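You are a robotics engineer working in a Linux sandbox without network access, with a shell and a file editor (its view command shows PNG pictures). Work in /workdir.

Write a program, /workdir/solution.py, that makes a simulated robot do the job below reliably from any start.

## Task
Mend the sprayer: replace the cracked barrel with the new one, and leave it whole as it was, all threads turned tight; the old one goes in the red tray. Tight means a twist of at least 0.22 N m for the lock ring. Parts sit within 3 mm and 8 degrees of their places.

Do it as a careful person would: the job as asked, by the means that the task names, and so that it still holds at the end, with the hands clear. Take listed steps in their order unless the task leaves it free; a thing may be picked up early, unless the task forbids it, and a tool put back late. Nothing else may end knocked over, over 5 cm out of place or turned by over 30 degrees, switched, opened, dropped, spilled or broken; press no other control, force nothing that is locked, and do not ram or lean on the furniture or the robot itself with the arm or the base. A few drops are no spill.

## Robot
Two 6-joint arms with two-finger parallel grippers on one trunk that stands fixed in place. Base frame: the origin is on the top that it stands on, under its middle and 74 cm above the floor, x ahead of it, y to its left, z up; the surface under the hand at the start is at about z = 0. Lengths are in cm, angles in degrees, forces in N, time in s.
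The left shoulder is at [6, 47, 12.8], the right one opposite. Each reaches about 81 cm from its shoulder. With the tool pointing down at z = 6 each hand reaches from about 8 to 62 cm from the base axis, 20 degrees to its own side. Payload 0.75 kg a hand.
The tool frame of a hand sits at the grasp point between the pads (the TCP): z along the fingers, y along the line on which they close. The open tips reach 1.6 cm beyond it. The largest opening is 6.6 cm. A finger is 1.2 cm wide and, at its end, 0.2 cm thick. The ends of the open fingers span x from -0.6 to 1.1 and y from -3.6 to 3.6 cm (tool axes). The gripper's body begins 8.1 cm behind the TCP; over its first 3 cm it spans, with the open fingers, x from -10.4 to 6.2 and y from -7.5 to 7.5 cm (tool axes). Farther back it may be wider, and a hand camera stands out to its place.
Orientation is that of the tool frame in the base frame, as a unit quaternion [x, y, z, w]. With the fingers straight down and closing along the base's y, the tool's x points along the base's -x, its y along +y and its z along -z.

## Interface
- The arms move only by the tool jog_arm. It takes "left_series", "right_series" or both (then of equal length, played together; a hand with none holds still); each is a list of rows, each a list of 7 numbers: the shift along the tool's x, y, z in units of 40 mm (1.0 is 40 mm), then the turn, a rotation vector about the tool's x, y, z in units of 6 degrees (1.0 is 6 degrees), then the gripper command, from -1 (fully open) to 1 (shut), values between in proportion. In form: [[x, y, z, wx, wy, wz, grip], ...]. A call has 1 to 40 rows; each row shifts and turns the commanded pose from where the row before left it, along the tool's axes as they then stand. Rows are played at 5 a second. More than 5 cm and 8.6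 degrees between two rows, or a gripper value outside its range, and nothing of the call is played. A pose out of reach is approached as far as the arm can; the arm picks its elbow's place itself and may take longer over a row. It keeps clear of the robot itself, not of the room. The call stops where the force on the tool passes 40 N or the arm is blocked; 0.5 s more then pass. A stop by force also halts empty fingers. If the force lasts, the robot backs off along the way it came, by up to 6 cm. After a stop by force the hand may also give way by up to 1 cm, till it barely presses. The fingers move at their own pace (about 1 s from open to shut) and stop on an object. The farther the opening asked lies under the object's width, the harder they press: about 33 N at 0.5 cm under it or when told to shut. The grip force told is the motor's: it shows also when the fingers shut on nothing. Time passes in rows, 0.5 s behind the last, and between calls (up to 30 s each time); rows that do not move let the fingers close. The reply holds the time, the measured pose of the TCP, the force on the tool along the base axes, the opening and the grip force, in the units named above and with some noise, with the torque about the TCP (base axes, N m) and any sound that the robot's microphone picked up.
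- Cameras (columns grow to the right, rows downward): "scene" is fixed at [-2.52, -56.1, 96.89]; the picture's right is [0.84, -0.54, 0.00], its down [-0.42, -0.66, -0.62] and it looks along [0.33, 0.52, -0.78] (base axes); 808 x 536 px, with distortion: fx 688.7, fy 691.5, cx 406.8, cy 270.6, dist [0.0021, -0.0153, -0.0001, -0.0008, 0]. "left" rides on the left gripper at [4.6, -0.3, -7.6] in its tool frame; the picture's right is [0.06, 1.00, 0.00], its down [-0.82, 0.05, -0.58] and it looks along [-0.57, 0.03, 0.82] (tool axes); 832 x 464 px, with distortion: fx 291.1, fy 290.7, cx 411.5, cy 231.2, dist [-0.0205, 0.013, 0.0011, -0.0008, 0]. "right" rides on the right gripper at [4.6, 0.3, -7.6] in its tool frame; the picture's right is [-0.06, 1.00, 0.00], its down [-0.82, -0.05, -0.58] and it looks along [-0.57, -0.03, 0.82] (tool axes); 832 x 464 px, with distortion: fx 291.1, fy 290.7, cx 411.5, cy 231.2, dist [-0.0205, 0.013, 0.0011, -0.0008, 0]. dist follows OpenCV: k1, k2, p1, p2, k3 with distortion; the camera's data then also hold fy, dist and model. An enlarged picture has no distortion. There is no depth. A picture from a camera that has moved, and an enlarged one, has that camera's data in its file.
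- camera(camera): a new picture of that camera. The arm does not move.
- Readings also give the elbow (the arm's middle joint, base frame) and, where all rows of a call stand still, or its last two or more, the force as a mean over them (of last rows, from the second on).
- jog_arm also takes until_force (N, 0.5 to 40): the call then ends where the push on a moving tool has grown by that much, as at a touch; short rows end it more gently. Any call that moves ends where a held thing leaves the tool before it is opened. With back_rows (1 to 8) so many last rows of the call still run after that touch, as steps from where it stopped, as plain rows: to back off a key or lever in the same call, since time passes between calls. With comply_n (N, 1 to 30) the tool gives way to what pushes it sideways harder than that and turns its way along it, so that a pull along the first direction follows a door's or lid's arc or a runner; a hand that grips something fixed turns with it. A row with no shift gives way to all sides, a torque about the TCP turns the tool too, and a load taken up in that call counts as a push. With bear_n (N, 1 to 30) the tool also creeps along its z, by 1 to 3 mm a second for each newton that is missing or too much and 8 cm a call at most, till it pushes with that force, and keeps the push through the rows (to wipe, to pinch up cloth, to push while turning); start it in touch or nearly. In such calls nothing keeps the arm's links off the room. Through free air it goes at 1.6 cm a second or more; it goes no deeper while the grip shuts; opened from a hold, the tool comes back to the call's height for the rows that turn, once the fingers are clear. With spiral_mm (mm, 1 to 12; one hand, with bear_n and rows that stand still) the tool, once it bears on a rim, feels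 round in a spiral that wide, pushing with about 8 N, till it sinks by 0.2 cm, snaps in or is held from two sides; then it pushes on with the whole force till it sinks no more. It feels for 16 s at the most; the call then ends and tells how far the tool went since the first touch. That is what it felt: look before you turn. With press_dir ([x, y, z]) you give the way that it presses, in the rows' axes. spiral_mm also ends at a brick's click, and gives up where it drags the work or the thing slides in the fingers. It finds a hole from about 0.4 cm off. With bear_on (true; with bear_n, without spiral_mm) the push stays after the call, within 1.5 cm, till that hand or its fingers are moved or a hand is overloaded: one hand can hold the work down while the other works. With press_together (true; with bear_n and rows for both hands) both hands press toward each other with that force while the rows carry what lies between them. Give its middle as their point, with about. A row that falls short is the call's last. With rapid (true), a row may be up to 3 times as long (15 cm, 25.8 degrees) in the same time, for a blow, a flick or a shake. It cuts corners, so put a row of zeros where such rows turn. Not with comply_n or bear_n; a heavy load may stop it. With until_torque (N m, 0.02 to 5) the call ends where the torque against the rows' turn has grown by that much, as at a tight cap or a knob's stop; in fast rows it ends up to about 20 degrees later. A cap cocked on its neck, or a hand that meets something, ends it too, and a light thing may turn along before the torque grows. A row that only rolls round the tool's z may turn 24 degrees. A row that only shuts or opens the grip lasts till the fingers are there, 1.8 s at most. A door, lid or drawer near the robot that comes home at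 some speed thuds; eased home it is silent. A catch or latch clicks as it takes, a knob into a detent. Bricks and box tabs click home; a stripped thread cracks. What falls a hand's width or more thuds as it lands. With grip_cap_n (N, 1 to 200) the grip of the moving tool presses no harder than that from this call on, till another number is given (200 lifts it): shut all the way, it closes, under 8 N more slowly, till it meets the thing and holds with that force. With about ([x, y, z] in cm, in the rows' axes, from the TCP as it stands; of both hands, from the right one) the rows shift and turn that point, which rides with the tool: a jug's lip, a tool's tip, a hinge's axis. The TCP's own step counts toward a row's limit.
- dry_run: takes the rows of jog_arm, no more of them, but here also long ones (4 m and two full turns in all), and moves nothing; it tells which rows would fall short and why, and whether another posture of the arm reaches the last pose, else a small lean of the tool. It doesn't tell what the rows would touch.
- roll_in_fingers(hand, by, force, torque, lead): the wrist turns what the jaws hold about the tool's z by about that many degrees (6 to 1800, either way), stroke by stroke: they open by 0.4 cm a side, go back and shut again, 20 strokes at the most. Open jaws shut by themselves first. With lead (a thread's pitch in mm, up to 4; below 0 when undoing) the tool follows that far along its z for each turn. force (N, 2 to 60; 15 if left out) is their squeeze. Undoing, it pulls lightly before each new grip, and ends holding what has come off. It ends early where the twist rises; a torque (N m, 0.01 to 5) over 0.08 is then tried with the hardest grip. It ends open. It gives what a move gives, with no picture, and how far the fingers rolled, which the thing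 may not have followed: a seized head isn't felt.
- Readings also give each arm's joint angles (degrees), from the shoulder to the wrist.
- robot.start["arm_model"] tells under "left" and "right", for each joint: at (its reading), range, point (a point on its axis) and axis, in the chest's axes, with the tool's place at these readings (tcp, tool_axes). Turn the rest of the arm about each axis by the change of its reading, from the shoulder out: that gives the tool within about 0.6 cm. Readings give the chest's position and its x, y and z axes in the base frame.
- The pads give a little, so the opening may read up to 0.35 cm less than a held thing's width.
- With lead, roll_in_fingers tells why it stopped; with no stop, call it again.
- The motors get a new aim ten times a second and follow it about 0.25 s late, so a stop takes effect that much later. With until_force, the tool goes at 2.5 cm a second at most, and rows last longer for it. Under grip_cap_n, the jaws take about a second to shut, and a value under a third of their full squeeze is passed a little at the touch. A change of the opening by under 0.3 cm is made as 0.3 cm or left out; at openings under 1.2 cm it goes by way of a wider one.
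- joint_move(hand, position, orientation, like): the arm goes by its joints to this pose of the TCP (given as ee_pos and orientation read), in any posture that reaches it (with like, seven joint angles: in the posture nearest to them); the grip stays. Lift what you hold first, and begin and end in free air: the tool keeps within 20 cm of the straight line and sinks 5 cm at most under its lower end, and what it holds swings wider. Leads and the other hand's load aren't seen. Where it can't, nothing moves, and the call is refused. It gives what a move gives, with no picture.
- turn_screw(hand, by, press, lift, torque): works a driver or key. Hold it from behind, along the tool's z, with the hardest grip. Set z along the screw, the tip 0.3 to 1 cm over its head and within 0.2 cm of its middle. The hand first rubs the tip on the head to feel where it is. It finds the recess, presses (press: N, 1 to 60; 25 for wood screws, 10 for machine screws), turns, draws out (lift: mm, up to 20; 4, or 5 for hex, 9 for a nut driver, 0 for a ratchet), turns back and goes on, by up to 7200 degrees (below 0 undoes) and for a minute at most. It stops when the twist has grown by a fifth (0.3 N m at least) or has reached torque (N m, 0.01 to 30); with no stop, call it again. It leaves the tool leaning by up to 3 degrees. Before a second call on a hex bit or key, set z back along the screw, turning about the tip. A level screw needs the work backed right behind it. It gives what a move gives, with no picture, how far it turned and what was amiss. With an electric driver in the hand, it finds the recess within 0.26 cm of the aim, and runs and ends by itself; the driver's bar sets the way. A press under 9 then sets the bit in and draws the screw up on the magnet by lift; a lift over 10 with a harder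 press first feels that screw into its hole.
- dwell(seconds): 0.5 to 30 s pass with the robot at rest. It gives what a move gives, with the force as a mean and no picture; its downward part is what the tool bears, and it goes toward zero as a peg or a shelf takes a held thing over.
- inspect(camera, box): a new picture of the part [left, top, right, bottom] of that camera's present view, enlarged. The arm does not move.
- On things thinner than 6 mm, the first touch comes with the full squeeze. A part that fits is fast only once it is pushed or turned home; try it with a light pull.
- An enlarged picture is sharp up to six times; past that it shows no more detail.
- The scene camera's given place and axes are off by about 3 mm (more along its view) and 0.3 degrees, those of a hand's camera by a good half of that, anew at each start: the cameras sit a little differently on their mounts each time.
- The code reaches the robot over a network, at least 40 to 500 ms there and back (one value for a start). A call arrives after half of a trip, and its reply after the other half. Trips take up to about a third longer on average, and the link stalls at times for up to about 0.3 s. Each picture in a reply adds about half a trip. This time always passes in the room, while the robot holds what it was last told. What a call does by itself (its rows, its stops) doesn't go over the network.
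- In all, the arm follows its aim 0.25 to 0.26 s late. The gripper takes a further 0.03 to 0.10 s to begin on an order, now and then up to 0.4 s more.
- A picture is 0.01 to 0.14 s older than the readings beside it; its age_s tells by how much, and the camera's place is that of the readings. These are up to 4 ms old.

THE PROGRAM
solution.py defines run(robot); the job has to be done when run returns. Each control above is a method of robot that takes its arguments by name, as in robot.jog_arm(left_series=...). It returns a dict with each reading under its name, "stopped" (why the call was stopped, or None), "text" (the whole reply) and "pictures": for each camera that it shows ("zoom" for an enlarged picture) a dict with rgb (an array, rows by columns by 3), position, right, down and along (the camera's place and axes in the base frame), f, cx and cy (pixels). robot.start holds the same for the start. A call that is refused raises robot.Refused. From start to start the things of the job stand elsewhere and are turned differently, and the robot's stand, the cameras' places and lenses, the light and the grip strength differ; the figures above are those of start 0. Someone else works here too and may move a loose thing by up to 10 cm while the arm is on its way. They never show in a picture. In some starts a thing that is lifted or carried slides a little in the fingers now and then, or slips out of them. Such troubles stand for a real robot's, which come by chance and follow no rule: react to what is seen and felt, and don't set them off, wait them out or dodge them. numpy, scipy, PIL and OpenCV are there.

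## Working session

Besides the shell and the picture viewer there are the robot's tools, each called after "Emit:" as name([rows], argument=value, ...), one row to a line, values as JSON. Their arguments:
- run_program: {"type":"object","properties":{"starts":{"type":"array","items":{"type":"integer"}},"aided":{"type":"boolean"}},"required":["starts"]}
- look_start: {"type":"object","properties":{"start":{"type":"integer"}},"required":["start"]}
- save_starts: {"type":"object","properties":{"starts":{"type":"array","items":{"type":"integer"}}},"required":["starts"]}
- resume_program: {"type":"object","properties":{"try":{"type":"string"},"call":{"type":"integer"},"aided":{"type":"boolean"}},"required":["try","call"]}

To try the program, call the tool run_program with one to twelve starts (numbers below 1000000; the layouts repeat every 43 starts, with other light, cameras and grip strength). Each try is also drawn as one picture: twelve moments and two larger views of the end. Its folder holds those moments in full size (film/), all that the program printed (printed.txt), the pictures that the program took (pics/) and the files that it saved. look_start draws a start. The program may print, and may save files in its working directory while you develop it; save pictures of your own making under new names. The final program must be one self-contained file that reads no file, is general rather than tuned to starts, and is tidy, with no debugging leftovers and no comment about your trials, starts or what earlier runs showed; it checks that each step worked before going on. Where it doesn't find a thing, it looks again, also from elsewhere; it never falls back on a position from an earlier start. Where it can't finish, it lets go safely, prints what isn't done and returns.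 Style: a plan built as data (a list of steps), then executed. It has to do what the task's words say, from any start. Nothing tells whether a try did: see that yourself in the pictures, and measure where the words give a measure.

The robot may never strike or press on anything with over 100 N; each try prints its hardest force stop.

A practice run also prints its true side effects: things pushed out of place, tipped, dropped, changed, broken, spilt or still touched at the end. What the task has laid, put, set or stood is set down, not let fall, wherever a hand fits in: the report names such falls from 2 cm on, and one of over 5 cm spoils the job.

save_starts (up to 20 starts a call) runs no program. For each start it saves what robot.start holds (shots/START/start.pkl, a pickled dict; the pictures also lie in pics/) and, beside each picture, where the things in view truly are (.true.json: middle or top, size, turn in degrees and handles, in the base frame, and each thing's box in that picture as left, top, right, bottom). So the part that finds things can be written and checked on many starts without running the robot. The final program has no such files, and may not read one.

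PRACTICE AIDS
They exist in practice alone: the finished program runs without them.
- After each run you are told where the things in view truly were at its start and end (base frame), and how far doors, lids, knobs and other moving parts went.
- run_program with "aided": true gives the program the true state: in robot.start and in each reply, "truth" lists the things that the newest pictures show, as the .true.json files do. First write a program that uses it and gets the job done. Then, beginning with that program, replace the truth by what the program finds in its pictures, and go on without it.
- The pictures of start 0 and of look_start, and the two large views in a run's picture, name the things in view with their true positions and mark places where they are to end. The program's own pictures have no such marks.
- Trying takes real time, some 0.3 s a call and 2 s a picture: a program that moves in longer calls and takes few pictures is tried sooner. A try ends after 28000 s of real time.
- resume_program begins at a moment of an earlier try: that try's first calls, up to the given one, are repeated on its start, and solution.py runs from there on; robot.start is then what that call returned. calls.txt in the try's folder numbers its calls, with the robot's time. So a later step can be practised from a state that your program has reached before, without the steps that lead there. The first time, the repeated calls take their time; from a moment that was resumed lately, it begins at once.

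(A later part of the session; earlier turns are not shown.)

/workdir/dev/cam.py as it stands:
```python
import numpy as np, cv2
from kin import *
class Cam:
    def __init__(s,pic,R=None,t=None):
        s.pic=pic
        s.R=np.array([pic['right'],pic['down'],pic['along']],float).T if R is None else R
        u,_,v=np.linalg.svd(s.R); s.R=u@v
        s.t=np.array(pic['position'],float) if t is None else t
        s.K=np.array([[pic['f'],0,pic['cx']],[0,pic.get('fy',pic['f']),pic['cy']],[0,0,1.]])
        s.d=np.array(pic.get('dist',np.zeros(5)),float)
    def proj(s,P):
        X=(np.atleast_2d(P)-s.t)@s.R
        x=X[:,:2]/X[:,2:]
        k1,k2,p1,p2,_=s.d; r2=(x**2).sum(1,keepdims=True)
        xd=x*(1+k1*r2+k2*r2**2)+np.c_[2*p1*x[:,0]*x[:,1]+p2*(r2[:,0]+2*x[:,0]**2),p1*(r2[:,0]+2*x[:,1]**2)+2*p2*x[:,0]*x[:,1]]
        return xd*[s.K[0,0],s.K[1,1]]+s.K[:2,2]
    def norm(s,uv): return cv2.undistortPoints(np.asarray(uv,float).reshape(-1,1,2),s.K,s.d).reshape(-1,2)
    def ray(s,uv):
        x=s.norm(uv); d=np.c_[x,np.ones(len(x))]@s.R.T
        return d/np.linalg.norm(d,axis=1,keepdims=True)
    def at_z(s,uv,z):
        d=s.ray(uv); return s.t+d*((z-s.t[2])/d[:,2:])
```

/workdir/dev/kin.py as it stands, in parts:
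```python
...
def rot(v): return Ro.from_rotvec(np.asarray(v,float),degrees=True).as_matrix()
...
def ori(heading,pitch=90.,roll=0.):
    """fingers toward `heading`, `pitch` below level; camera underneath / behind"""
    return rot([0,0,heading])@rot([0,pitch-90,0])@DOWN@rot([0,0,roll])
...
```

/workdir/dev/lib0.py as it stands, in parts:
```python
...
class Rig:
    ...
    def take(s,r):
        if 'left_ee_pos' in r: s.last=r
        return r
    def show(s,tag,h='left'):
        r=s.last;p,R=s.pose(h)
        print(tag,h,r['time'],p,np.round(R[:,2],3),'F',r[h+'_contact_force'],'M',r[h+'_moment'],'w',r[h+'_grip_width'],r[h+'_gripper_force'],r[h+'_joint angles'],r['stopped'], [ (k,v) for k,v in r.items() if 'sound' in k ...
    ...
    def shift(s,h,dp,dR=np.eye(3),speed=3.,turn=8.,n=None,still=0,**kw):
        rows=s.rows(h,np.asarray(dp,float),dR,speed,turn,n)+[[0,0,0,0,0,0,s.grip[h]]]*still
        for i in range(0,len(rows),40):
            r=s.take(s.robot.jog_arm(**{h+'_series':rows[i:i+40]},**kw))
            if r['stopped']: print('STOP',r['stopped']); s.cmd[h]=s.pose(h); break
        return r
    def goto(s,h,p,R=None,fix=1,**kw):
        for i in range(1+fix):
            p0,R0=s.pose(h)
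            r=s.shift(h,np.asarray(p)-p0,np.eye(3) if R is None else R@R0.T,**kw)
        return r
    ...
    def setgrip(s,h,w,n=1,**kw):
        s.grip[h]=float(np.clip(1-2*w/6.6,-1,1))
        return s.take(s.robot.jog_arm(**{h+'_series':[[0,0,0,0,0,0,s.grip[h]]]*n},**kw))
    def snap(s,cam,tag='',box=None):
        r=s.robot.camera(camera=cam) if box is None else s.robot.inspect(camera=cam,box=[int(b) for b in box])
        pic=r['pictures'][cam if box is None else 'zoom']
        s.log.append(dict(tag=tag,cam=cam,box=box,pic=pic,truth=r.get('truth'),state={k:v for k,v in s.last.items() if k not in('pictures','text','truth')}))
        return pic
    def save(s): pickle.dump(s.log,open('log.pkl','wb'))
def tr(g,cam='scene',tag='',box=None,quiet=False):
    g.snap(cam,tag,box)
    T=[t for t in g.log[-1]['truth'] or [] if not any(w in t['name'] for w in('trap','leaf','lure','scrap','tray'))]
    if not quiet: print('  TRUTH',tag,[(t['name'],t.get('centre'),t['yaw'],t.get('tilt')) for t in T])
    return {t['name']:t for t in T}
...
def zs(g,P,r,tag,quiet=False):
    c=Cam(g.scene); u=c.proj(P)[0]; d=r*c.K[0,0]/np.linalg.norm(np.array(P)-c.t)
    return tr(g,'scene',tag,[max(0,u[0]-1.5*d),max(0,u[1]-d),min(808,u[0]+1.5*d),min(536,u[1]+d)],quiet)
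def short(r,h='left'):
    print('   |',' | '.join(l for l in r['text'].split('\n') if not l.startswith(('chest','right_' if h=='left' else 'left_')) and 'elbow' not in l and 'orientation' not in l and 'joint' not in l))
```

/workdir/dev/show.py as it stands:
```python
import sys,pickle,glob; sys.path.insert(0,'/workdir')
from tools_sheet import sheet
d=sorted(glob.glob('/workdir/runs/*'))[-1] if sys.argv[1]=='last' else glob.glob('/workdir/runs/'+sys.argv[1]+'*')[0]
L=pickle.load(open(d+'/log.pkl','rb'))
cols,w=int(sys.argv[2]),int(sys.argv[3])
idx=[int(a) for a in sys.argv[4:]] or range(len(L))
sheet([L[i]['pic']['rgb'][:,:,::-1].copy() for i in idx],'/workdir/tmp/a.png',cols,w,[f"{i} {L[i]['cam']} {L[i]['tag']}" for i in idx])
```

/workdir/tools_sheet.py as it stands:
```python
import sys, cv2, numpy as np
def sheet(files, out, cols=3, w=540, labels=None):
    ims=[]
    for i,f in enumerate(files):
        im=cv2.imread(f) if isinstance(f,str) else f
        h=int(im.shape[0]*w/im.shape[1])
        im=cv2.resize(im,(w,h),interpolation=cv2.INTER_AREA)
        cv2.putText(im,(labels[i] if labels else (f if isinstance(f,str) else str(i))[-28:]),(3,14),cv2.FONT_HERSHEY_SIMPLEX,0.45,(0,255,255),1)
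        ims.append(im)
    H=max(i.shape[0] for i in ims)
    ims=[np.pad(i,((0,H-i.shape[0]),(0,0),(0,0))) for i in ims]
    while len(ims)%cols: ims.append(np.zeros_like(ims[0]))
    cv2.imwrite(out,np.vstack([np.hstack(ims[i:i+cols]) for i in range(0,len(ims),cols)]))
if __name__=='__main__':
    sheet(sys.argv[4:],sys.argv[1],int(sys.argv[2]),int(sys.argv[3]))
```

Emit:
resume_program(try="runs/005_start0", call=18, aided=true)

```text
start 0: the program ran to its end; ended at 102 s after 52 calls; force stops 0; side effects: hs tank is still touched; picture: runs/006_start0/film.png
truly, at the start (base frame, cm): hand sprayer middle [31.4, 7.7, 7.9], turned -76.0 degrees; barrel middle [23.5, -10.9, 5.3], turned 38.0 degrees; dosing cup middle [31.4, 7.8, 18.5], turned -76.0 degrees; lock ring middle [31.4, 7.8, 15.9], turned -76.0 degrees; scrap top [37.3, 30.0, 0.4], turned -123.0 degrees; trap bucket middle [34.4, -40.0, 4.3], turned -90.0 degrees; lure basket middle [28.9, -57.5, 2.2], turned -90.0 degrees; red tray middle [37.3, 30.0, 1.2], turned -123.0 degrees; trap funnel middle [27.9, -25.0, 2.2], turned -90.0 degrees; leaflet middle [61.5, -40.0, 13.3], turned -90.0 degrees; trap roof middle [43.4, -25.0, 0.9], turned -90.0 degrees; leaflet middle [60.1, 5.3, 13.3], turned -91.0 degrees
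truly, at the end (base frame, cm): hand sprayer middle [31.2, 13.9, 7.9], turned -94.0 degrees; barrel middle [23.5, -10.9, 5.3], turned 38.0 degrees; pump plunger middle [31.2, 14.0, 15.4], turned -94.0 degrees; dosing cup middle [18.0, 27.7, 2.1], turned -98.0 degrees; lock ring middle [31.2, 14.0, 15.9], turned -94.0 degrees; cracked barrel middle [31.2, 14.0, 12.6], turned -94.0 degrees; scrap top [37.3, 30.0, 0.4], turned -123.0 degrees; red tray middle [37.3, 30.0, 1.2], turned -123.0 degrees; leaflet middle [60.1, 5.3, 13.3], turned -91.0 degrees; trap funnel middle [27.9, -25.0, 2.2], turned -90.0 degrees; trap roof middle [43.4, -25.0, 0.9], turned -90.0 degrees
 left_gripper_force: 10.8
   | time: 87.7 | left_ee_pos: [18.21, 27.83, 1.7] | left_contact_force: [0.5, -1.1, 13.5] | left_mean force: [0.93, -0.62, 13.63] | left_moment: [0.25, 0.13, -0.03] | left_grip_width: 4.77 | left_gripper_force: 7.5
  TRUTH set [('hand sprayer', [31.2, 13.9, 7.9], -94.0, 0), ('barrel', [23.5, -10.9, 5.3], 38.0, 0), ('pump plunger', [31.2, 14.0, 15.4], -94.0, 0), ('dosing cup', [18.0, 27.7, 2.1], -98.0, 0), ('lock ring', [31.2, 14.0, 15.9], -94.0, 0), ('cracked barrel', [31.2, 14.0, 12.6], -94.0, 0)]
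   | time: 90.1 | left_ee_pos: [18.12, 27.66, 1.59] | left_contact_force: [1.3, -6.0, 7.3] | left_mean force: [1.28, -4.09, 8.11] | left_moment: [0.39, 0.11, -0.08] | left_grip_width: 6.48 | left_gripper_force: 0.0
  TRUTH left it [('hand sprayer', [31.2, 13.9, 7.9], -94.0, 0), ('barrel', [23.5, -10.9, 5.3], 38.0, 0), ('pump plunger', [31.2, 14.0, 15.4], -94.0, 0), ('dosing cup', [18.0, 27.7, 2.1], -98.0, 0), ('lock ring', [31.2, 14.0, 15.9], -94.0, 0), ('cracked barrel', [31.2, 14.0, 12.6], -94.0, 0)]
  TRUTH above [('hand sprayer', [31.2, 13.9, 7.9], -94.0, 0), ('barrel', [23.5, -10.9, 5.3], 38.0, 0), ('pump plunger', [31.2, 14.0, 15.4], -94.0, 0), ('dosing cup', [18.0, 27.7, 2.1], -98.0, 0), ('lock ring', [31.2, 14.0, 15.9], -94.0, 0), ('cracked barrel', [31.2, 14.0, 12.6], -94.0, 0)]
{'hand sprayer': {'name': 'hand sprayer', 'centre': [31.2, 13.9, 7.9], 'size': [19.7, 10.6, 15.8], 'yaw': -94.0, 'tilt': 0, 'foot_top_z': [0.0, 15.8]}, 'barrel': {'name': 'barrel', 'centre': [23.5, -10.9, 5.3], 'size': [3.9, 3.9, 10.6], 'yaw': 38.0, 'tilt': 0, 'foot_top_z': [0.0, 10.6]}, 'pump plunger': {'name': 'pump plunger', 'centre': [31.2, 14.0, 15.4], 'size': [2.8, 2.8, 9.0], 'yaw': -94.0, 'tilt': 0, 'foot_top_z': [10.9, 19.9]}, 'dosing cup': {'name': 'dosing cup', 'centre': [18.0, 27.7, 2.1], 'size': [5.0, 5.0, 4.1], 'yaw': -98.0, 'tilt': 0, 'foot_top_z': [0.0, 4.1]}, 'lock ring': {'name': 'lock ring', 'centre': [31.2, 14.0, 15.9], 'size': [5.5, 5.5, 2.6], 'yaw': -94.0, 'tilt': 0, 'foot_top_z': [14.6, 17.2]}, 'cracked barrel': {'name': 'cracked barrel', 'centre': [31.2, 14.0, 12.6], 'size': [3.9, 3.9, 10.6], 'yaw': -94.0, 'tilt': 0, 'foot_top_z': [7.3, 17.9]}}
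  TRUTH open [('hand sprayer', [31.2, 13.9, 7.9], -94.0, 0), ('barrel', [23.5, -10.9, 5.3], 38.0, 0), ('pump plunger', [31.2, 14.0, 15.4], -94.0, 0), ('dosing cup', [18.0, 27.7, 2.1], -98.0, 0), ('lock ring', [31.2, 14.0, 15.9], -94.0, 0), ('cracked barrel', [31.2, 14.0, 12.6], -94.0, 0)]
```

```bash
cd /workdir; d=$(ls -d runs/* | tail -1); sed 's/left_//g' $d/printed.txt | cut -c1-330; python3 dev/show.py last 3 540 1 2 4 5 7 8 9 10 11 13 14 15 16
```

```text
above left 33.1 [31.65 13.87 28.97] [ 0.002 -0.002 -1.   ] F [-7.7, 10.0, -7.1] M [0.09, 0.21, -0.05] w 6.59 0.2 [52.3, 14.1, 0.0, 59.4, 0.0, 106.3, 52.4] None []
  TRUTH above [('hand sprayer', [31.5, 13.8, 7.9], -94.0, 0), ('barrel', [23.5, -10.9, 5.3], 38.0, 0), ('dosing cup', [31.5, 13.9, 18.5], -94.0, 0), ('lock ring', [31.5, 13.9, 15.9], -94.0, 0)]
at left 41.3 [31.57 14.04 19.09] [ 0.002  0.    -1.   ] F [4.8, -6.1, 1.3] M [0.13, 0.15, 0.04] w 6.59 0.0 [52.2, 11.4, 0.0, 82.3, -0.1, 86.2, 52.3] None []
  TRUTH at [('hand sprayer', [31.5, 13.8, 7.9], -95.0, 0), ('barrel', [23.5, -10.9, 5.3], 38.0, 0), ('dosing cup', [31.5, 13.9, 18.5], -95.0, 0), ('lock ring', [31.5, 13.9, 15.9], -94.0, 0)]
  TRUTH at [('hand sprayer', [31.5, 13.8, 7.9], -95.0, 0), ('barrel', [23.5, -10.9, 5.3], 38.0, 0), ('dosing cup', [31.5, 13.9, 18.5], -95.0, 0), ('lock ring', [31.5, 13.9, 15.9], -94.0, 0)]
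   | time: 45.4 | ee_pos: [31.47, 13.97, 19.11] | contact_force: [6.7, -9.7, 6.9] | mean force: [4.17, -5.37, 2.13] | moment: [0.3, 0.19, -0.02] | grip_width: 4.71 | gripper_force: 9.2
  TRUTH gripped [('hand sprayer', [31.4, 13.9, 7.9], -94.0, 0), ('barrel', [23.5, -10.9, 5.3], 38.0, 0), ('dosing cup', [31.4, 14.0, 18.5], -94.0, 0), ('lock ring', [31.4, 14.0, 15.9], -94.0, 0)]
   | time: 48.0 | ee_pos: [31.32, 14.08, 19.18] | contact_force: [-1.0, 3.1, -5.9] | mean force: [-1.78, 1.87, -6.33] | moment: [-0.24, -0.15, 0.01] | grip_width: 4.71 | gripper_force: 8.7
   | time: 49.8 | ee_pos: [31.31, 14.05, 19.82] | contact_force: [-1.5, 2.6, -5.7] | mean force: [-1.64, 2.2, -6.18] | moment: [-0.24, -0.11, 0.0] | grip_width: 4.71 | gripper_force: 8.8
   | time: 51.6 | ee_pos: [31.36, 14.02, 20.51] | contact_force: [-3.1, 2.5, -6.2] | mean force: [-2.55, 2.88, -6.18] | moment: [-0.2, -0.13, 0.01] | grip_width: 4.71 | gripper_force: 8.9
   | time: 53.5 | ee_pos: [31.36, 14.0, 21.13] | contact_force: [-2.9, 1.9, -5.9] | mean force: [-2.5, 3.31, -6.09] | moment: [-0.23, -0.13, 0.01] | grip_width: 4.71 | gripper_force: 8.7
   | time: 55.3 | ee_pos: [31.32, 14.04, 21.66] | contact_force: [-2.7, 3.0, -6.5] | mean force: [-1.9, 2.11, -5.73] | moment: [-0.24, -0.15, -0.01] | grip_width: 4.71 | gripper_force: 9.1
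   | time: 57.0 | ee_pos: [31.31, 14.08, 22.33] | contact_force: [-2.2, 2.6, -6.4] | mean force: [-2.51, 2.68, -6.57] | moment: [-0.19, -0.12, -0.01] | grip_width: 4.71 | gripper_force: 9.1
   | time: 59.0 | ee_pos: [31.3, 14.08, 22.94] | contact_force: [-3.6, 2.9, -6.2] | mean force: [-2.91, 3.91, -6.25] | moment: [-0.23, -0.13, -0.01] | grip_width: 4.71 | gripper_force: 8.6
   | time: 60.7 | ee_pos: [31.3, 14.08, 23.67] | contact_force: [-3.6, 4.5, -6.6] | mean force: [-3.94, 4.77, -6.8] | moment: [-0.24, -0.13, -0.02] | grip_width: 4.71 | gripper_force: 9.0
  TRUTH lifted [('hand sprayer', [31.2, 13.9, 7.9], -94.0, 0), ('barrel', [23.5, -10.9, 5.3], 38.0, 0), ('pump plunger', [31.2, 14.0, 15.4], -94.0, 0), ('dosing cup', [31.2, 14.1, 23.1], -94.0, 0), ('lock ring', [31.2, 14.0, 15.9], -94.0, 0), ('cracked barrel', [31.2, 14.0, 12.6], -94.0, 0)]
  TRUTH lifted [('hand sprayer', [31.2, 13.9, 7.9], -94.0, 0), ('barrel', [23.5, -10.9, 5.3], 38.0, 0), ('pump plunger', [31.2, 14.0, 15.4], -94.0, 0), ('dosing cup', [31.2, 14.1, 23.1], -94.0, 0), ('lock ring', [31.2, 14.0, 15.9], -94.0, 0), ('cracked barrel', [31.2, 14.0, 12.6], -94.0, 0)]
  TRUTH up [('hand sprayer', [31.2, 13.9, 7.9], -94.0, 0), ('barrel', [23.5, -10.9, 5.3], 38.0, 0), ('pump plunger', [31.2, 14.0, 15.4], -94.0, 0), ('dosing cup', [31.6, 13.9, 27.6], -94.0, 0), ('lock ring', [31.2, 14.0, 15.9], -94.0, 0), ('cracked barrel', [31.2, 14.0, 12.6], -94.0, 0)]
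  TRUTH up [('hand sprayer', [31.2, 13.9, 7.9], -94.0, 0), ('barrel', [23.5, -10.9, 5.3], 38.0, 0), ('pump plunger', [31.2, 14.0, 15.4], -94.0, 0), ('dosing cup', [31.6, 13.9, 27.6], -94.0, 0), ('lock ring', [31.2, 14.0, 15.9], -94.0, 0), ('cracked barrel', [31.2, 14.0, 12.6], -94.0, 0)]
{'hand sprayer': {'name': 'hand sprayer', 'centre': [31.2, 13.9, 7.9], 'size': [19.7, 10.6, 15.8], 'yaw': -94.0, 'tilt': 0, 'foot_top_z': [0.0, 15.8]}, 'barrel': {'name': 'barrel', 'centre': [23.5, -10.9, 5.3], 'size': [3.9, 3.9, 10.6], 'yaw': 38.0, 'tilt': 0, 'foot_top_z': [0.0, 10.6]}, 'pump plunger': {'name': 'pump plunger', 
  TRUTH low [('hand sprayer', [31.2, 13.9, 7.9], -94.0, 0), ('barrel', [23.5, -10.9, 5.3], 38.0, 0), ('pump plunger', [31.2, 14.0, 15.4], -94.0, 0), ('dosing cup', [17.9, 27.9, 4.4], -95.0, 0), ('lock ring', [31.2, 14.0, 15.9], -94.0, 0), ('cracked barrel', [31.2, 14.0, 12.6], -94.0, 0)]
   | time: 76.8 | ee_pos: [18.03, 28.02, 4.47] | contact_force: [1.5, -1.0, 5.2] | mean force: [1.03, -1.16, 4.69] | moment: [0.24, 0.17, 0.0] | grip_width: 4.71 | gripper_force: 8.4
   | time: 78.7 | ee_pos: [18.01, 28.04, 3.95] | contact_force: [1.0, -1.5, 4.1] | mean force: [0.88, -1.45, 4.74] | moment: [0.24, 0.13, 0.04] | grip_width: 4.71 | gripper_force: 8.7
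   | time: 80.5 | ee_pos: [18.04, 28.02, 3.41] | contact_force: [0.3, -0.6, 4.7] | mean force: [0.9, -1.52, 5.03] | moment: [0.27, 0.11, -0.01] | grip_width: 4.69 | gripper_force: 8.4
   | time: 82.3 | ee_pos: [18.02, 28.06, 2.92] | contact_force: [1.9, -1.1, 4.7] | mean force: [1.03, -1.55, 4.86] | moment: [0.27, 0.13, 0.0] | grip_width: 4.69 | gripper_force: 8.5
   | time: 84.2 | ee_pos: [18.08, 27.98, 2.65] | contact_force: [-0.6, -0.2, 14.0] | mean force: [-0.02, 0.31, 13.77] | moment: [0.32, 0.18, 0.01] | grip_width: 4.71 | gripper_force: 8.3
   | time: 85.9 | ee_pos: [18.14, 27.91, 2.19] | contact_force: [1.4, 0.2, 14.4] | mean force: [0.27, 0.22, 15.12] | moment: [0.3, 0.19, 0.04] | grip_width: 4.75 | gripper_force: 10.8
   | time: 87.7 | ee_pos: [18.21, 27.83, 1.7] | contact_force: [0.5, -1.1, 13.5] | mean force: [0.93, -0.62, 13.63] | moment: [0.25, 0.13, -0.03] | grip_width: 4.77 | gripper_force: 7.5
  TRUTH set [('hand sprayer', [31.2, 13.9, 7.9], -94.0, 0), ('barrel', [23.5, -10.9, 5.3], 38.0, 0), ('pump plunger', [31.2, 14.0, 15.4], -94.0, 0), ('dosing cup', [18.0, 27.7, 2.1], -98.0, 0), ('lock ring', [31.2, 14.0, 15.9], -94.0, 0), ('cracked barrel', [31.2, 14.0, 12.6], -94.0, 0)]
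   | time: 90.1 | ee_pos: [18.12, 27.66, 1.59] | contact_force: [1.3, -6.0, 7.3] | mean force: [1.28, -4.09, 8.11] | moment: [0.39, 0.11, -0.08] | grip_width: 6.48 | gripper_force: 0.0
  TRUTH left it [('hand sprayer', [31.2, 13.9, 7.9], -94.0, 0), ('barrel', [23.5, -10.9, 5.3], 38.0, 0), ('pump plunger', [31.2, 14.0, 15.4], -94.0, 0), ('dosing cup', [18.0, 27.7, 2.1], -98.0, 0), ('lock ring', [31.2, 14.0, 15.9], -94.0, 0), ('cracked barrel', [31.2, 14.0, 12.6], -94.0, 0)]
  TRUTH above [('hand sprayer', [31.2, 13.9, 7.9], -94.0, 0), ('barrel', [23.5, -10.9, 5.3], 38.0, 0), ('pump plunger', [31.2, 14.0, 15.4], -94.0, 0), ('dosing cup', [18.0, 27.7, 2.1], -98.0, 0), ('lock ring', [31.2, 14.0, 15.9], -94.0, 0), ('cracked barrel', [31.2, 14.0, 12.6], -94.0, 0)]
{'hand sprayer': {'name': 'hand sprayer', 'centre': [31.2, 13.9, 7.9], 'size': [19.7, 10.6, 15.8], 'yaw': -94.0, 'tilt': 0, 'foot_top_z': [0.0, 15.8]}, 'barrel': {'name': 'barrel', 'centre': [23.5, -10.9, 5.3], 'size': [3.9, 3.9, 10.6], 'yaw': 38.0, 'tilt': 0, 'foot_top_z': [0.0, 10.6]}, 'pump plunger': {'name': 'pump plunger', 
  TRUTH open [('hand sprayer', [31.2, 13.9, 7.9], -94.0, 0), ('barrel', [23.5, -10.9, 5.3], 38.0, 0), ('pump plunger', [31.2, 14.0, 15.4], -94.0, 0), ('dosing cup', [18.0, 27.7, 2.1], -98.0, 0), ('lock ring', [31.2, 14.0, 15.9], -94.0, 0), ('cracked barrel', [31.2, 14.0, 12.6], -94.0, 0)]
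```

View /workdir/tmp/a.png

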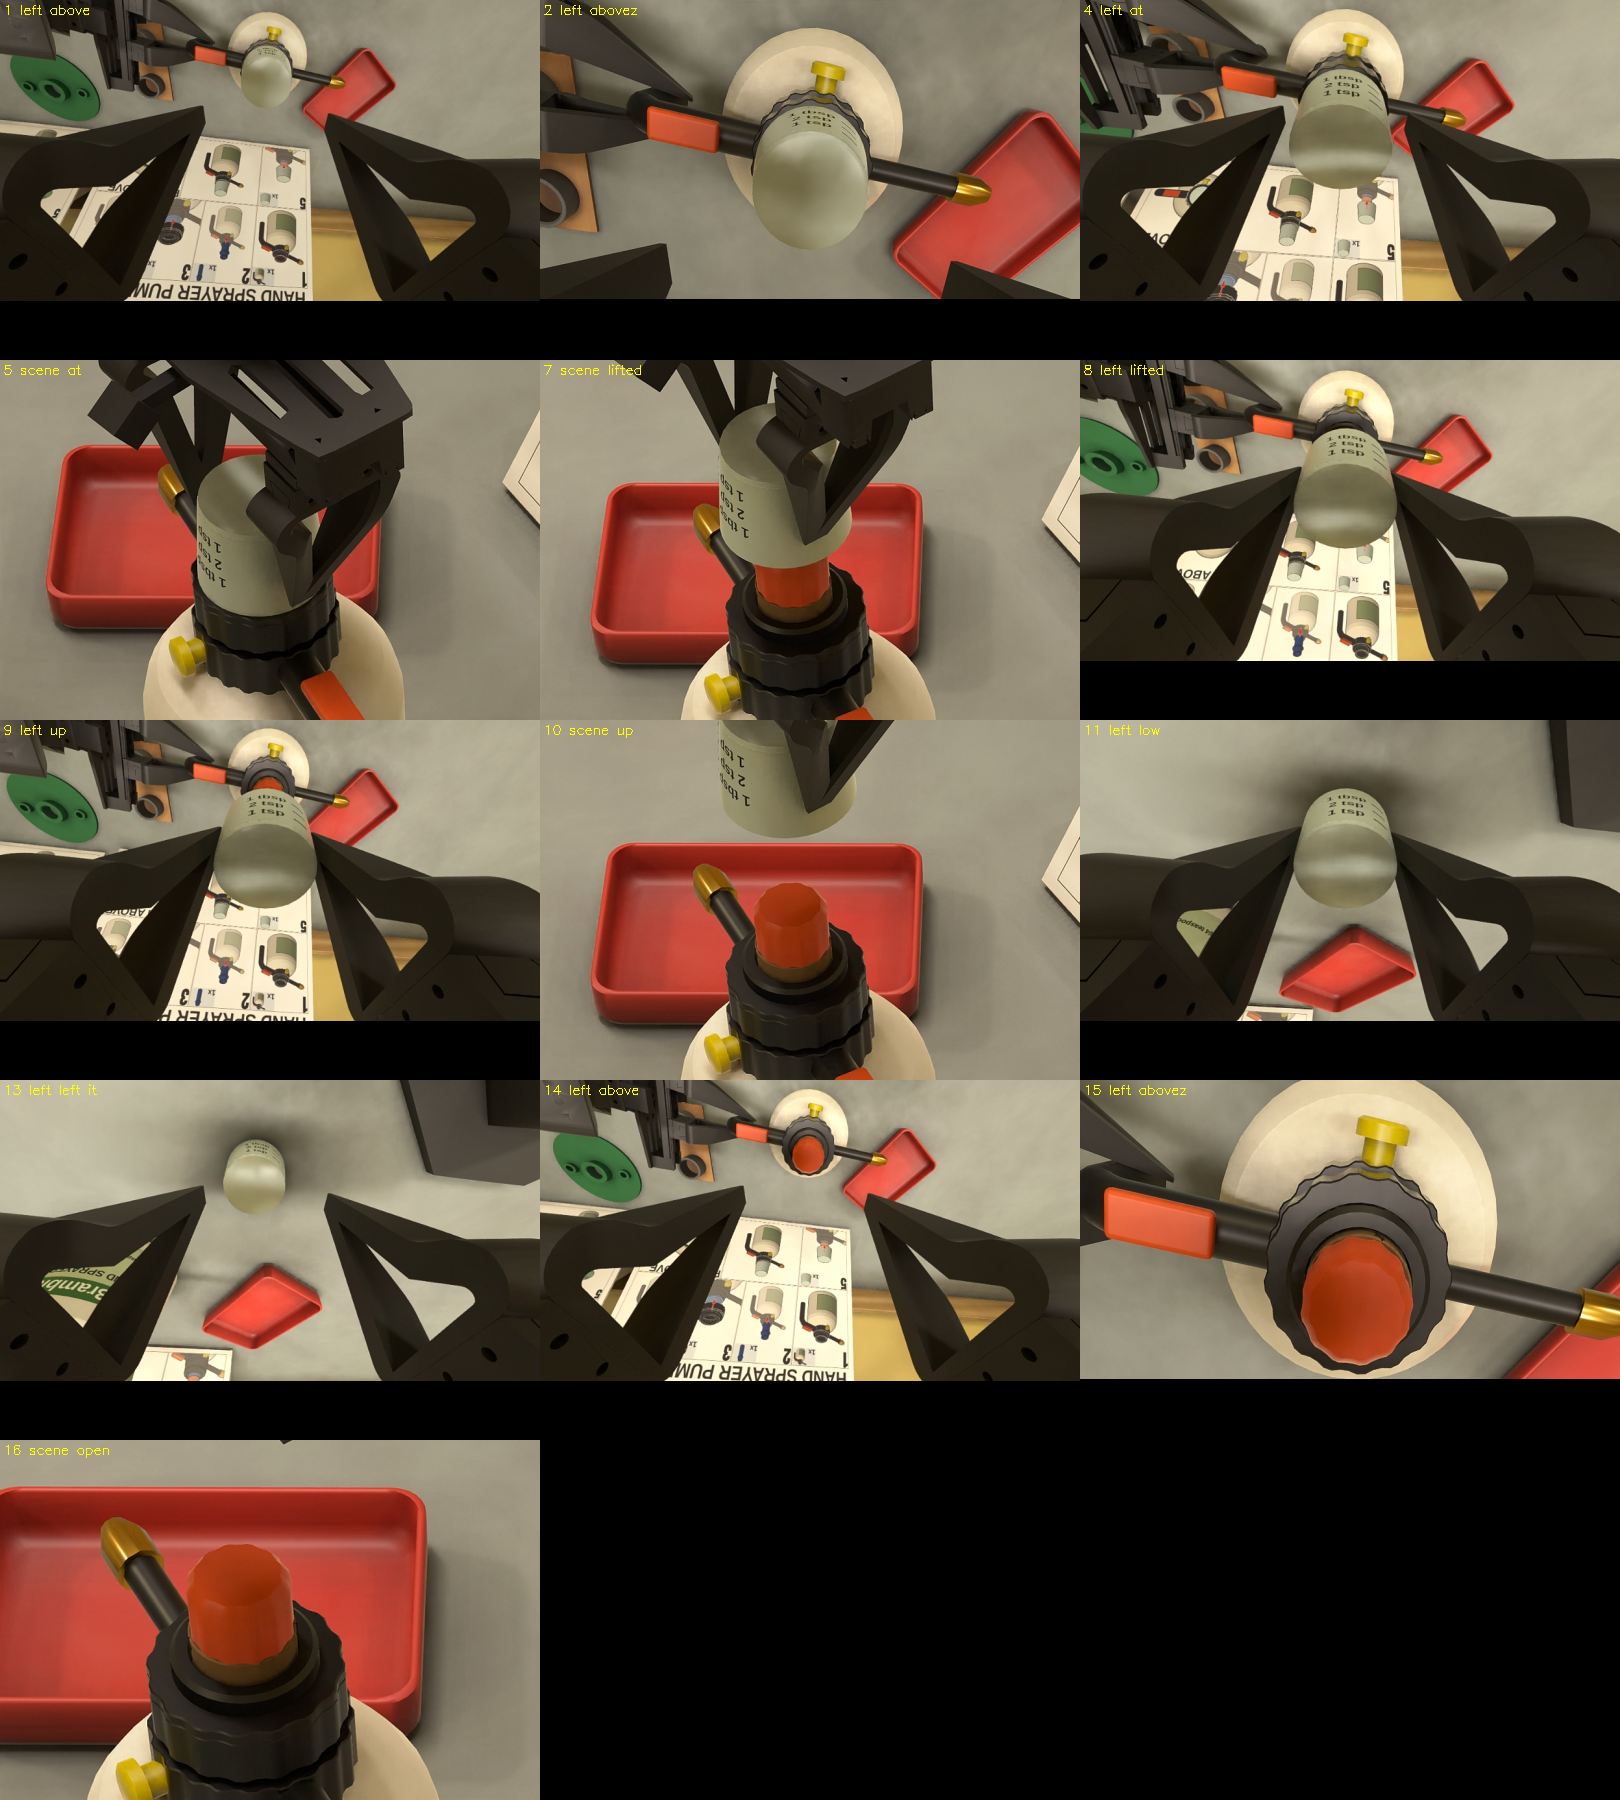

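```bash
cd /workdir; tail -3 runs/006_start0/calls.txt; python3 - <<'EOF'
import re
s=open('/workdir/dev/lib0.py').read()
s=s.replace("""print('  TRUTH',tag,[(t['name'],t.get('centre'),t['yaw'],t.get('tilt')) for t in T])""","""
        seen=g.__dict__.setdefault('seen',{}); new=[(t['name'],t.get('centre'),t['yaw'],t.get('tilt')) for t in T]
        print('  TRUTH',tag,[n for n in new if seen.get(n[0])!=n]); seen.update({n[0]:n for n in new})""")
s=s.replace("""and 'elbow' not in l and""","""and 'elbow' not in l and 'contact_force' not in l and""").replace("print('   |',' | '.join(","print('   |',' | '.join(").replace("'joint' not in l))","'joint' not in l).replace(h+'_',''))")
open('/workdir/dev/lib0.py','w').write(s)
EOF
cat > solution.py <<'EOF'
import sys; sys.path.insert(0,'/workdir/dev')
from lib0 import *
def run(robot):
    robot.start.update(robot.dwell(seconds=.5))
    g=Rig(robot); g.scene=g.snap('scene')
    O=np.array([31.3,14.0,0]); E=np.array([0,0,1.])
    R=ori(0)
    g.setgrip('left',4.5)
    g.goto('left',O+23*E,R); tr(g,'left','above2')
    g.goto('left',O+19.6*E,R,speed=1); g.show('at')
    short(g.setgrip('left',0,grip_cap_n=200)); tr(g,'left','gripped')
    for i in range(8):
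        short(g.shift('left',1.2*E,n=3,still=2))
        if i in(1,4): tr(g,'left','pull')
    zs(g,O+21*E,7,'lifted'); tr(g,'left','lifted')
    P=np.array([24,34,0.])
    g.goto('left',P+29*E,R); g.goto('left',P+11*E,R); tr(g,'left','low'); zs(g,P+5*E,6,'low')
    short(g.shift('left',-3*E,n=10,until_force=4)); print(g.last['stopped'])
    tr(g,'left','set')
    short(g.setgrip('left',4.5)); g.shift('left',5*E); tr(g,'left','left it'); zs(g,P+5*E,6,'stands')
    g.goto('left',P+26*E,R); g.setgrip('left',6.6); g.goto('left',O+26*E,R); T=tr(g,'left','above'); tr(g,'left','abovez',[310,20,510,170],True)
    O=np.array([*T['lock ring']['centre'][:2],0])
    g.goto('left',O+20*E,R); g.goto('left',O+16.5*E,R,speed=1); tr(g,'left','at ring'); zs(g,O+16*E,6,'at ring')
    r=g.take(robot.roll_in_fingers(hand='left',by=-180,force=30,lead=-3)); print(r['text']); tr(g,'left','rolled')
    r=g.take(robot.roll_in_fingers(hand='left',by=-180,force=30,lead=-3)); short(r); tr(g,'left','rolled')
    g.save()
EOF
```

```text
68 100.3 s camera
69 101.0 s inspect
70 101.7 s inspect
```

Emit:
resume_program(try="runs/006_start0", call=70, aided=true)

```text
start 0: the program ran to its end; ended at 293 s after 51 calls; force stops 0; side effects: hs tank is still touched; picture: runs/007_start0/film.png
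truly, at the start (base frame, cm): hand sprayer middle [31.4, 7.7, 7.9], turned -76.0 degrees; barrel middle [23.5, -10.9, 5.3], turned 38.0 degrees; dosing cup middle [31.4, 7.8, 18.5], turned -76.0 degrees; lock ring middle [31.4, 7.8, 15.9], turned -76.0 degrees; scrap top [37.3, 30.0, 0.4], turned -123.0 degrees; trap bucket middle [34.4, -40.0, 4.3], turned -90.0 degrees; lure basket middle [28.9, -57.5, 2.2], turned -90.0 degrees; red tray middle [37.3, 30.0, 1.2], turned -123.0 degrees; trap funnel middle [27.9, -25.0, 2.2], turned -90.0 degrees; leaflet middle [61.5, -40.0, 13.3], turned -90.0 degrees; trap roof middle [43.4, -25.0, 0.9], turned -90.0 degrees; leaflet middle [60.1, 5.3, 13.3], turned -91.0 degrees
truly, at the end (base frame, cm): hand sprayer middle [31.1, 13.6, 7.9], turned -92.0 degrees; barrel middle [23.5, -10.9, 5.3], turned 38.0 degrees; pump plunger middle [23.8, 34.1, 4.5], turned -95.0 degrees; dosing cup middle [18.0, 27.7, 2.1], turned -98.0 degrees; lock ring middle [31.1, 13.8, 16.1], turned -146.0 degrees; cracked barrel middle [31.1, 13.8, 12.6], turned -92.0 degrees; scrap top [37.3, 30.0, 0.4], turned -123.0 degrees; red tray middle [37.3, 30.0, 1.2], turned -123.0 degrees; leaflet middle [60.1, 5.3, 13.3], turned -91.0 degrees; trap funnel middle [27.9, -25.0, 2.2], turned -90.0 degrees; trap roof middle [43.4, -25.0, 0.9], turned -90.0 degrees
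.9
  TRUTH lifted [('pump plunger', [30.9, 14.3, 25.4], -95.0, 1)]
  TRUTH lifted []
  TRUTH low [('pump plunger', [24.0, 34.0, 6.5], -94.0, 1)]
  TRUTH low []
STOP stopped in row 9 (left hand): the force on the tool changed by as much as was asked; the commanded pose now lies on the row's line, as far along as the tool got
   | time: 146.0 | ee_pos: [23.92, 33.96, 8.84] | moment: [-0.15, -0.3, 0.02] | grip_width: 2.68 | gripper_force: 33.2 | stopped in row 9 (left hand): the force on the tool changed by as much as was asked; the commanded pose now lies on the row's line, as far along as the tool got
stopped in row 9 (left hand): the force on the tool changed by as much as was asked; the commanded pose now lies on the row's line, as far along as the tool got
  TRUTH set [('pump plunger', [23.9, 34.0, 4.5], -95.0, 1)]
   | time: 148.3 | ee_pos: [23.84, 33.97, 8.84] | mean force: [-0.21, 1.17, -1.4] | moment: [-0.17, -0.21, -0.02] | grip_width: 4.46 | gripper_force: 0.0
  TRUTH left it [('hand sprayer', [31.0, 13.9, 7.9], -94.0, 0), ('pump plunger', [23.8, 34.1, 4.5], -95.0, 0)]
  TRUTH stands []
  TRUTH above []
  TRUTH at ring []
  TRUTH at ring []
time: 217.8
left_ee_pos: [30.89, 14.02, 16.51]
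left_orientation: [-0.442, 0.897, -0.005, -0.009]
left_contact_force: [-1.6, 2.6, 0.1]
left_mean force: [-1.27, 1.5, -0.39]
left_moment: [0.06, -0.04, -0.03]
left_grip_width: 6.57
left_gripper_force: 0.0
left_joint angles: [52.4, 10.9, 0.0, 88.0, 1.2, 80.7, 104.6]
left_elbow: [13.01, 37.91, 41.09]
right_ee_pos: [30.04, 5.39, 9.01]
right_orientation: [-0.509, 0.611, 0.387, 0.467]
right_contact_force: [0.6, -1.4, 0.2]
right_mean force: [-0.38, -0.92, -0.23]
right_moment: [-0.01, 0.02, 0.04]
right_grip_width: 1.35
right_gripper_force: 32.8
right_joint angles: [58.5, 27.7, 0.0, 110.4, 145.0, 37.0, -156.7]
right_elbow: [15.99, -30.6, 36.6]
chest position: [-0.01, -0.01, 12.82]
chest axes: [[1.0, 0.0, 0.0], [0.0, 1.0, 0.0], [0.0, 0.0, 1.0]]
fingers rolled: -180.0
strokes: 4
  TRUTH rolled [('hand sprayer', [30.8, 13.8, 7.9], -92.0, 0), ('lock ring', [30.8, 13.9, 16.0], 85.0, 0), ('cracked barrel', [30.8, 13.9, 12.6], -92.0, 0)]
   | time: 292.2 | ee_pos: [31.14, 13.85, 17.06] | mean force: [0.71, -1.19, 0.77] | moment: [0.08, -0.05, 0.01] | grip_width: 6.59 | gripper_force: 0.0 | fingers rolled: -132.0 | strokes: 5
  TRUTH rolled [('hand sprayer', [31.1, 13.6, 7.9], -92.0, 0), ('lock ring', [31.1, 13.8, 16.1], -146.0, 0), ('cracked barrel', [31.1, 13.8, 12.6], -92.0, 0)]
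```

```bash
cd /workdir; d=$(ls -d runs/* | tail -1); grep -v '^right_\|^chest' $d/printed.txt | cut -c1-330; python3 dev/show.py last 3 540 2 5 6 7 8 10 11 13 14 15 16 17
```

```text
  TRUTH above2 [('hand sprayer', [31.2, 13.9, 7.9], -94.0, 0), ('barrel', [23.5, -10.9, 5.3], 38.0, 0), ('pump plunger', [31.2, 14.0, 15.4], -94.0, 0), ('dosing cup', [18.0, 27.7, 2.1], -98.0, 0), ('lock ring', [31.2, 14.0, 15.9], -94.0, 0), ('cracked barrel', [31.2, 14.0, 12.6], -94.0, 0)]
at left 113.1 [31.23 14.02 19.68] [ 0.006 -0.002 -1.   ] F [6.6, -8.9, 3.4] M [0.15, 0.16, -0.06] w 4.46 0.1 [52.7, 10.8, 0.0, 82.0, -0.1, 86.9, 52.4] None []
   | time: 114.7 | ee_pos: [31.15, 13.95, 19.68] | mean force: [5.37, -7.55, 2.45] | moment: [0.09, 0.23, -0.04] | grip_width: 2.68 | gripper_force: 32.8
  TRUTH gripped [('hand sprayer', [31.1, 13.9, 7.9], -94.0, 0)]
   | time: 117.4 | ee_pos: [31.07, 14.05, 20.54] | mean force: [-1.61, 2.49, -7.04] | moment: [-0.33, -0.21, 0.02] | grip_width: 2.68 | gripper_force: 33.0
   | time: 119.4 | ee_pos: [31.05, 14.06, 21.86] | mean force: [-2.6, 2.48, -6.63] | moment: [-0.27, -0.15, 0.01] | grip_width: 2.68 | gripper_force: 33.5
  TRUTH pull [('hand sprayer', [31.0, 13.9, 7.9], -94.0, 0), ('pump plunger', [31.1, 14.1, 17.6], -94.0, 0), ('lock ring', [31.0, 14.1, 15.9], -94.0, 0), ('cracked barrel', [31.0, 14.1, 12.6], -94.0, 0)]
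   | time: 122.1 | ee_pos: [31.01, 14.06, 23.09] | mean force: [-3.64, 3.58, -6.81] | moment: [-0.3, -0.15, 0.04] | grip_width: 2.68 | gripper_force: 33.1
   | time: 124.1 | ee_pos: [30.97, 14.09, 24.5] | mean force: [-4.9, 5.66, -7.49] | moment: [-0.28, -0.13, 0.0] | grip_width: 2.68 | gripper_force: 32.8
   | time: 126.2 | ee_pos: [30.91, 14.13, 25.88] | mean force: [-5.79, 6.92, -7.75] | moment: [-0.34, -0.15, -0.03] | grip_width: 2.68 | gripper_force: 33.2
  TRUTH pull [('hand sprayer', [31.0, 14.0, 7.9], -94.0, 0), ('pump plunger', [31.0, 14.2, 21.6], -95.0, 0)]
   | time: 129.1 | ee_pos: [30.82, 14.25, 27.22] | mean force: [-8.16, 10.24, -8.37] | moment: [-0.28, -0.1, 0.04] | grip_width: 2.68 | gripper_force: 32.8
   | time: 131.2 | ee_pos: [30.91, 14.14, 28.47] | mean force: [-7.71, 9.7, -8.76] | moment: [-0.24, -0.1, -0.04] | grip_width: 2.68 | gripper_force: 33.0
   | time: 133.1 | ee_pos: [30.88, 14.22, 29.65] | mean force: [-8.45, 10.43, -9.83] | moment: [-0.25, -0.11, -0.02] | grip_width: 2.68 | gripper_force: 32.9
  TRUTH lifted [('pump plunger', [30.9, 14.3, 25.4], -95.0, 1)]
  TRUTH lifted []
  TRUTH low [('pump plunger', [24.0, 34.0, 6.5], -94.0, 1)]
  TRUTH low []
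STOP stopped in row 9 (left hand): the force on the tool changed by as much as was asked; the commanded pose now lies on the row's line, as far along as the tool got
   | time: 146.0 | ee_pos: [23.92, 33.96, 8.84] | moment: [-0.15, -0.3, 0.02] | grip_width: 2.68 | gripper_force: 33.2 | stopped in row 9 (left hand): the force on the tool changed by as much as was asked; the commanded pose now lies on the row's line, as far along as the tool got
stopped in row 9 (left hand): the force on the tool changed by as much as was asked; the commanded pose now lies on the row's line, as far along as the tool got
  TRUTH set [('pump plunger', [23.9, 34.0, 4.5], -95.0, 1)]
   | time: 148.3 | ee_pos: [23.84, 33.97, 8.84] | mean force: [-0.21, 1.17, -1.4] | moment: [-0.17, -0.21, -0.02] | grip_width: 4.46 | gripper_force: 0.0
  TRUTH left it [('hand sprayer', [31.0, 13.9, 7.9], -94.0, 0), ('pump plunger', [23.8, 34.1, 4.5], -95.0, 0)]
  TRUTH stands []
  TRUTH above []
  TRUTH at ring []
  TRUTH at ring []
time: 217.8
left_ee_pos: [30.89, 14.02, 16.51]
left_orientation: [-0.442, 0.897, -0.005, -0.009]
left_contact_force: [-1.6, 2.6, 0.1]
left_mean force: [-1.27, 1.5, -0.39]
left_moment: [0.06, -0.04, -0.03]
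left_grip_width: 6.57
left_gripper_force: 0.0
left_joint angles: [52.4, 10.9, 0.0, 88.0, 1.2, 80.7, 104.6]
left_elbow: [13.01, 37.91, 41.09]
fingers rolled: -180.0
strokes: 4
  TRUTH rolled [('hand sprayer', [30.8, 13.8, 7.9], -92.0, 0), ('lock ring', [30.8, 13.9, 16.0], 85.0, 0), ('cracked barrel', [30.8, 13.9, 12.6], -92.0, 0)]
   | time: 292.2 | ee_pos: [31.14, 13.85, 17.06] | mean force: [0.71, -1.19, 0.77] | moment: [0.08, -0.05, 0.01] | grip_width: 6.59 | gripper_force: 0.0 | fingers rolled: -132.0 | strokes: 5
  TRUTH rolled [('hand sprayer', [31.1, 13.6, 7.9], -92.0, 0), ('lock ring', [31.1, 13.8, 16.1], -146.0, 0), ('cracked barrel', [31.1, 13.8, 12.6], -92.0, 0)]
```

View /workdir/tmp/a.png

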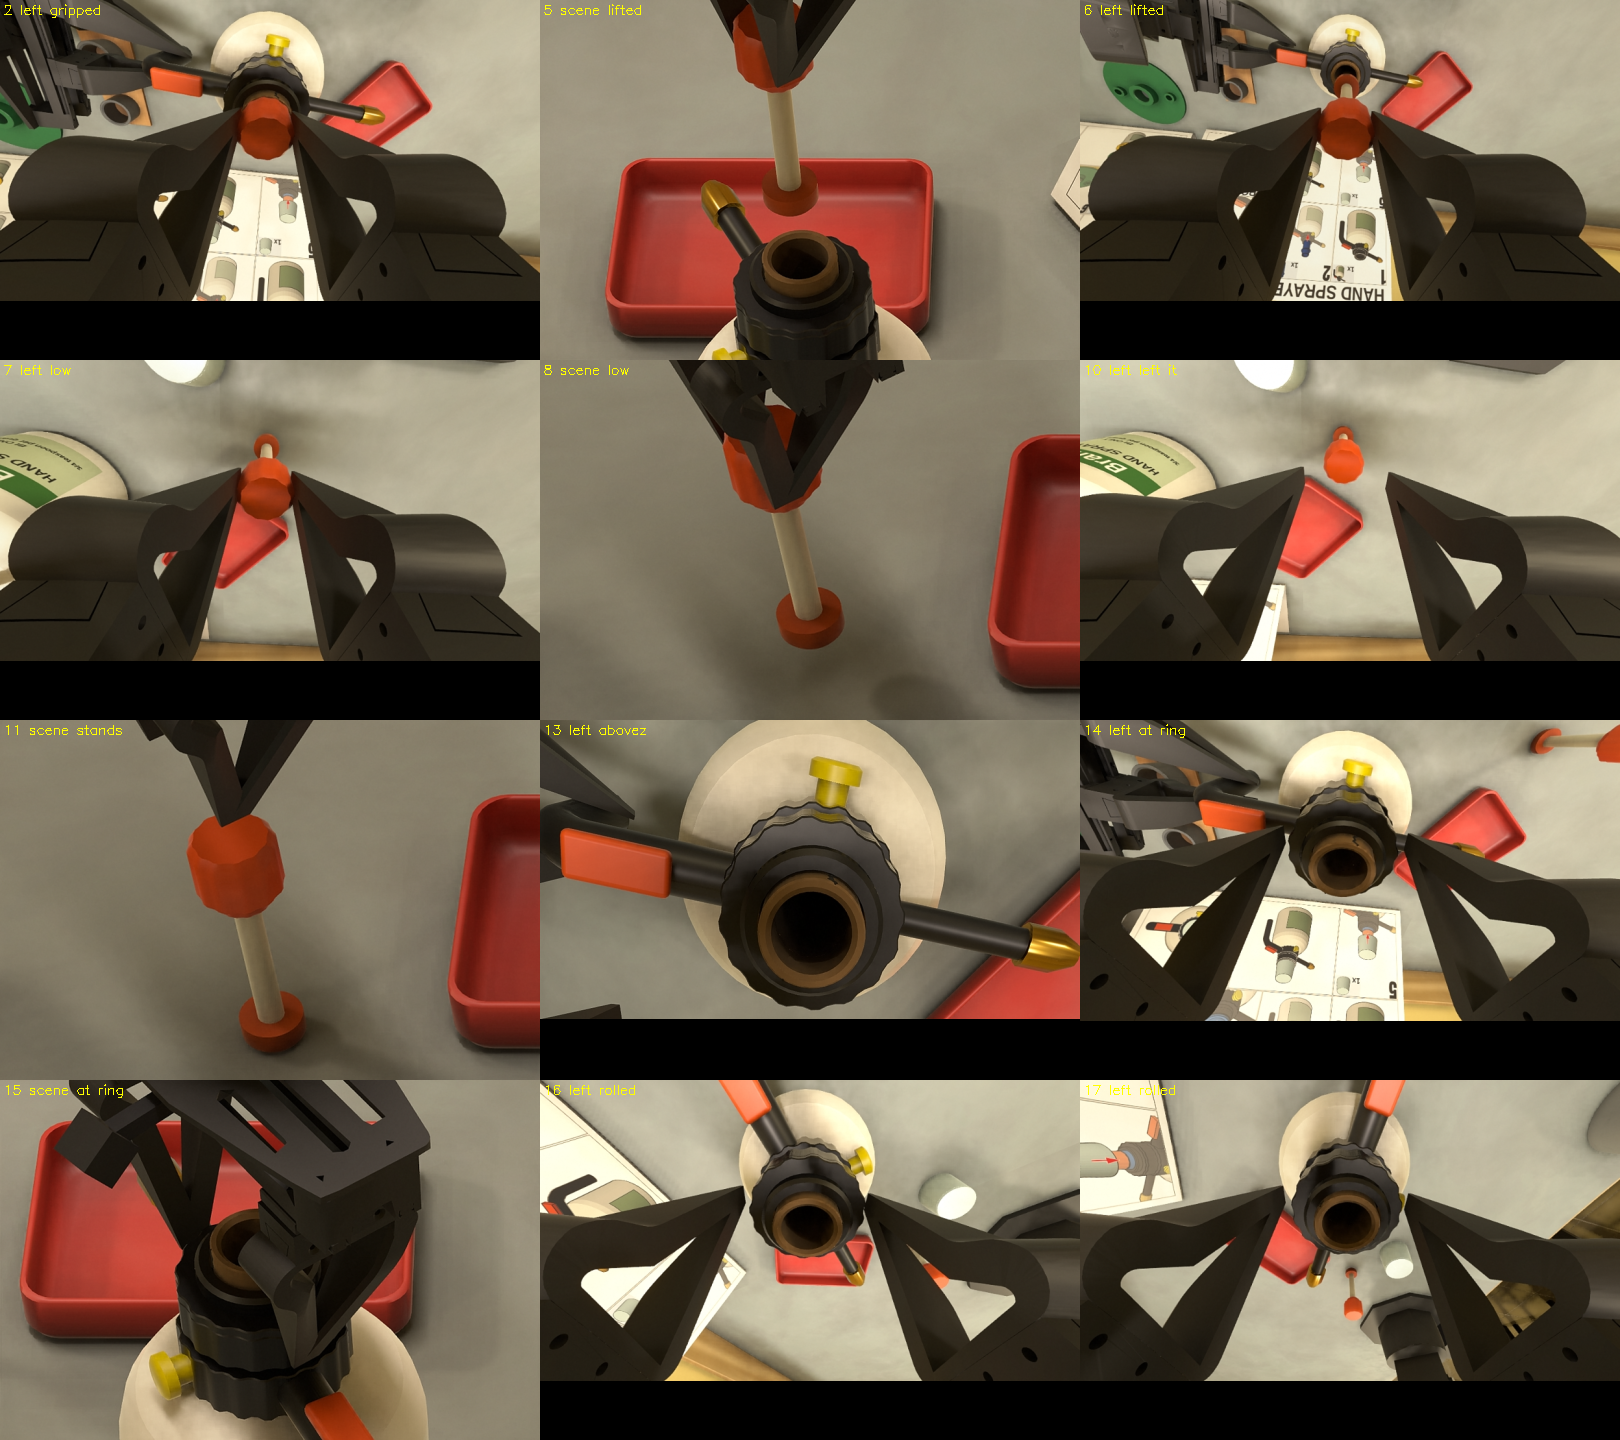

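```bash
cd /workdir; tail -7 runs/007_start0/calls.txt; cat > solution.py <<'EOF'
import sys; sys.path.insert(0,'/workdir/dev')
from lib0 import *
def roll(g,deg,dz=0,step=12,still=0,**kw):
    n=int(np.ceil(abs(deg)/step))
    r=g.take(g.robot.jog_arm(left_series=[[0,0,dz/n/4,0,0,deg/n/6,g.grip['left']]]*n+[[0,0,0,0,0,0,g.grip['left']]]*still,**kw))
    p,R=g.cmd['left']; g.cmd['left']=(p+R[:,2]*dz,R@rot([0,0,deg]))
    print('  roll',deg,r['time'],r['left_ee_pos'],'q7',r['left_joint angles'][6],'F',r['left_contact_force'],'M',r['left_moment'],'w',r['left_grip_width'],'| R',r['right_contact_force'],r['right_moment'][2],r['stopped'],[l for l in r['text'].split('\n') if not l.startswith(('left_','right_','chest','time','left joints'))])
    return r
def run(robot):
    robot.start.update(robot.dwell(seconds=.5))
    g=Rig(robot); g.scene=g.snap('scene'); E=np.array([0,0,1.])
    roll(g,60,step=20)
    g.setgrip('left',0); tr(g,'left','g',[380,60,480,120])
    for i in range(8): roll(g,-2.5,step=2.5)
    tr(g,'left','g',[380,60,480,120])
    roll(g,-160,-.13); tr(g,'left','g',[380,60,480,120])
    for i in range(6):
        g.setgrip('left',6.6); roll(g,180,step=20); g.setgrip('left',0); roll(g,-180,-.15); T=tr(g,'left','g'); print(T['lock ring']['foot_top_z'])
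    for i in range(5):
        short(g.shift('left',.8*E,n=3,still=2))
    tr(g,'left','off'); zs(g,[31,14,18],6,'off')
    g.save()
EOF
```

```text
115 167.3 s jog_arm
116 168.0 s camera
117 168.7 s inspect
118 217.8 s roll_in_fingers
119 218.4 s camera
120 292.2 s roll_in_fingers
121 292.7 s camera
```

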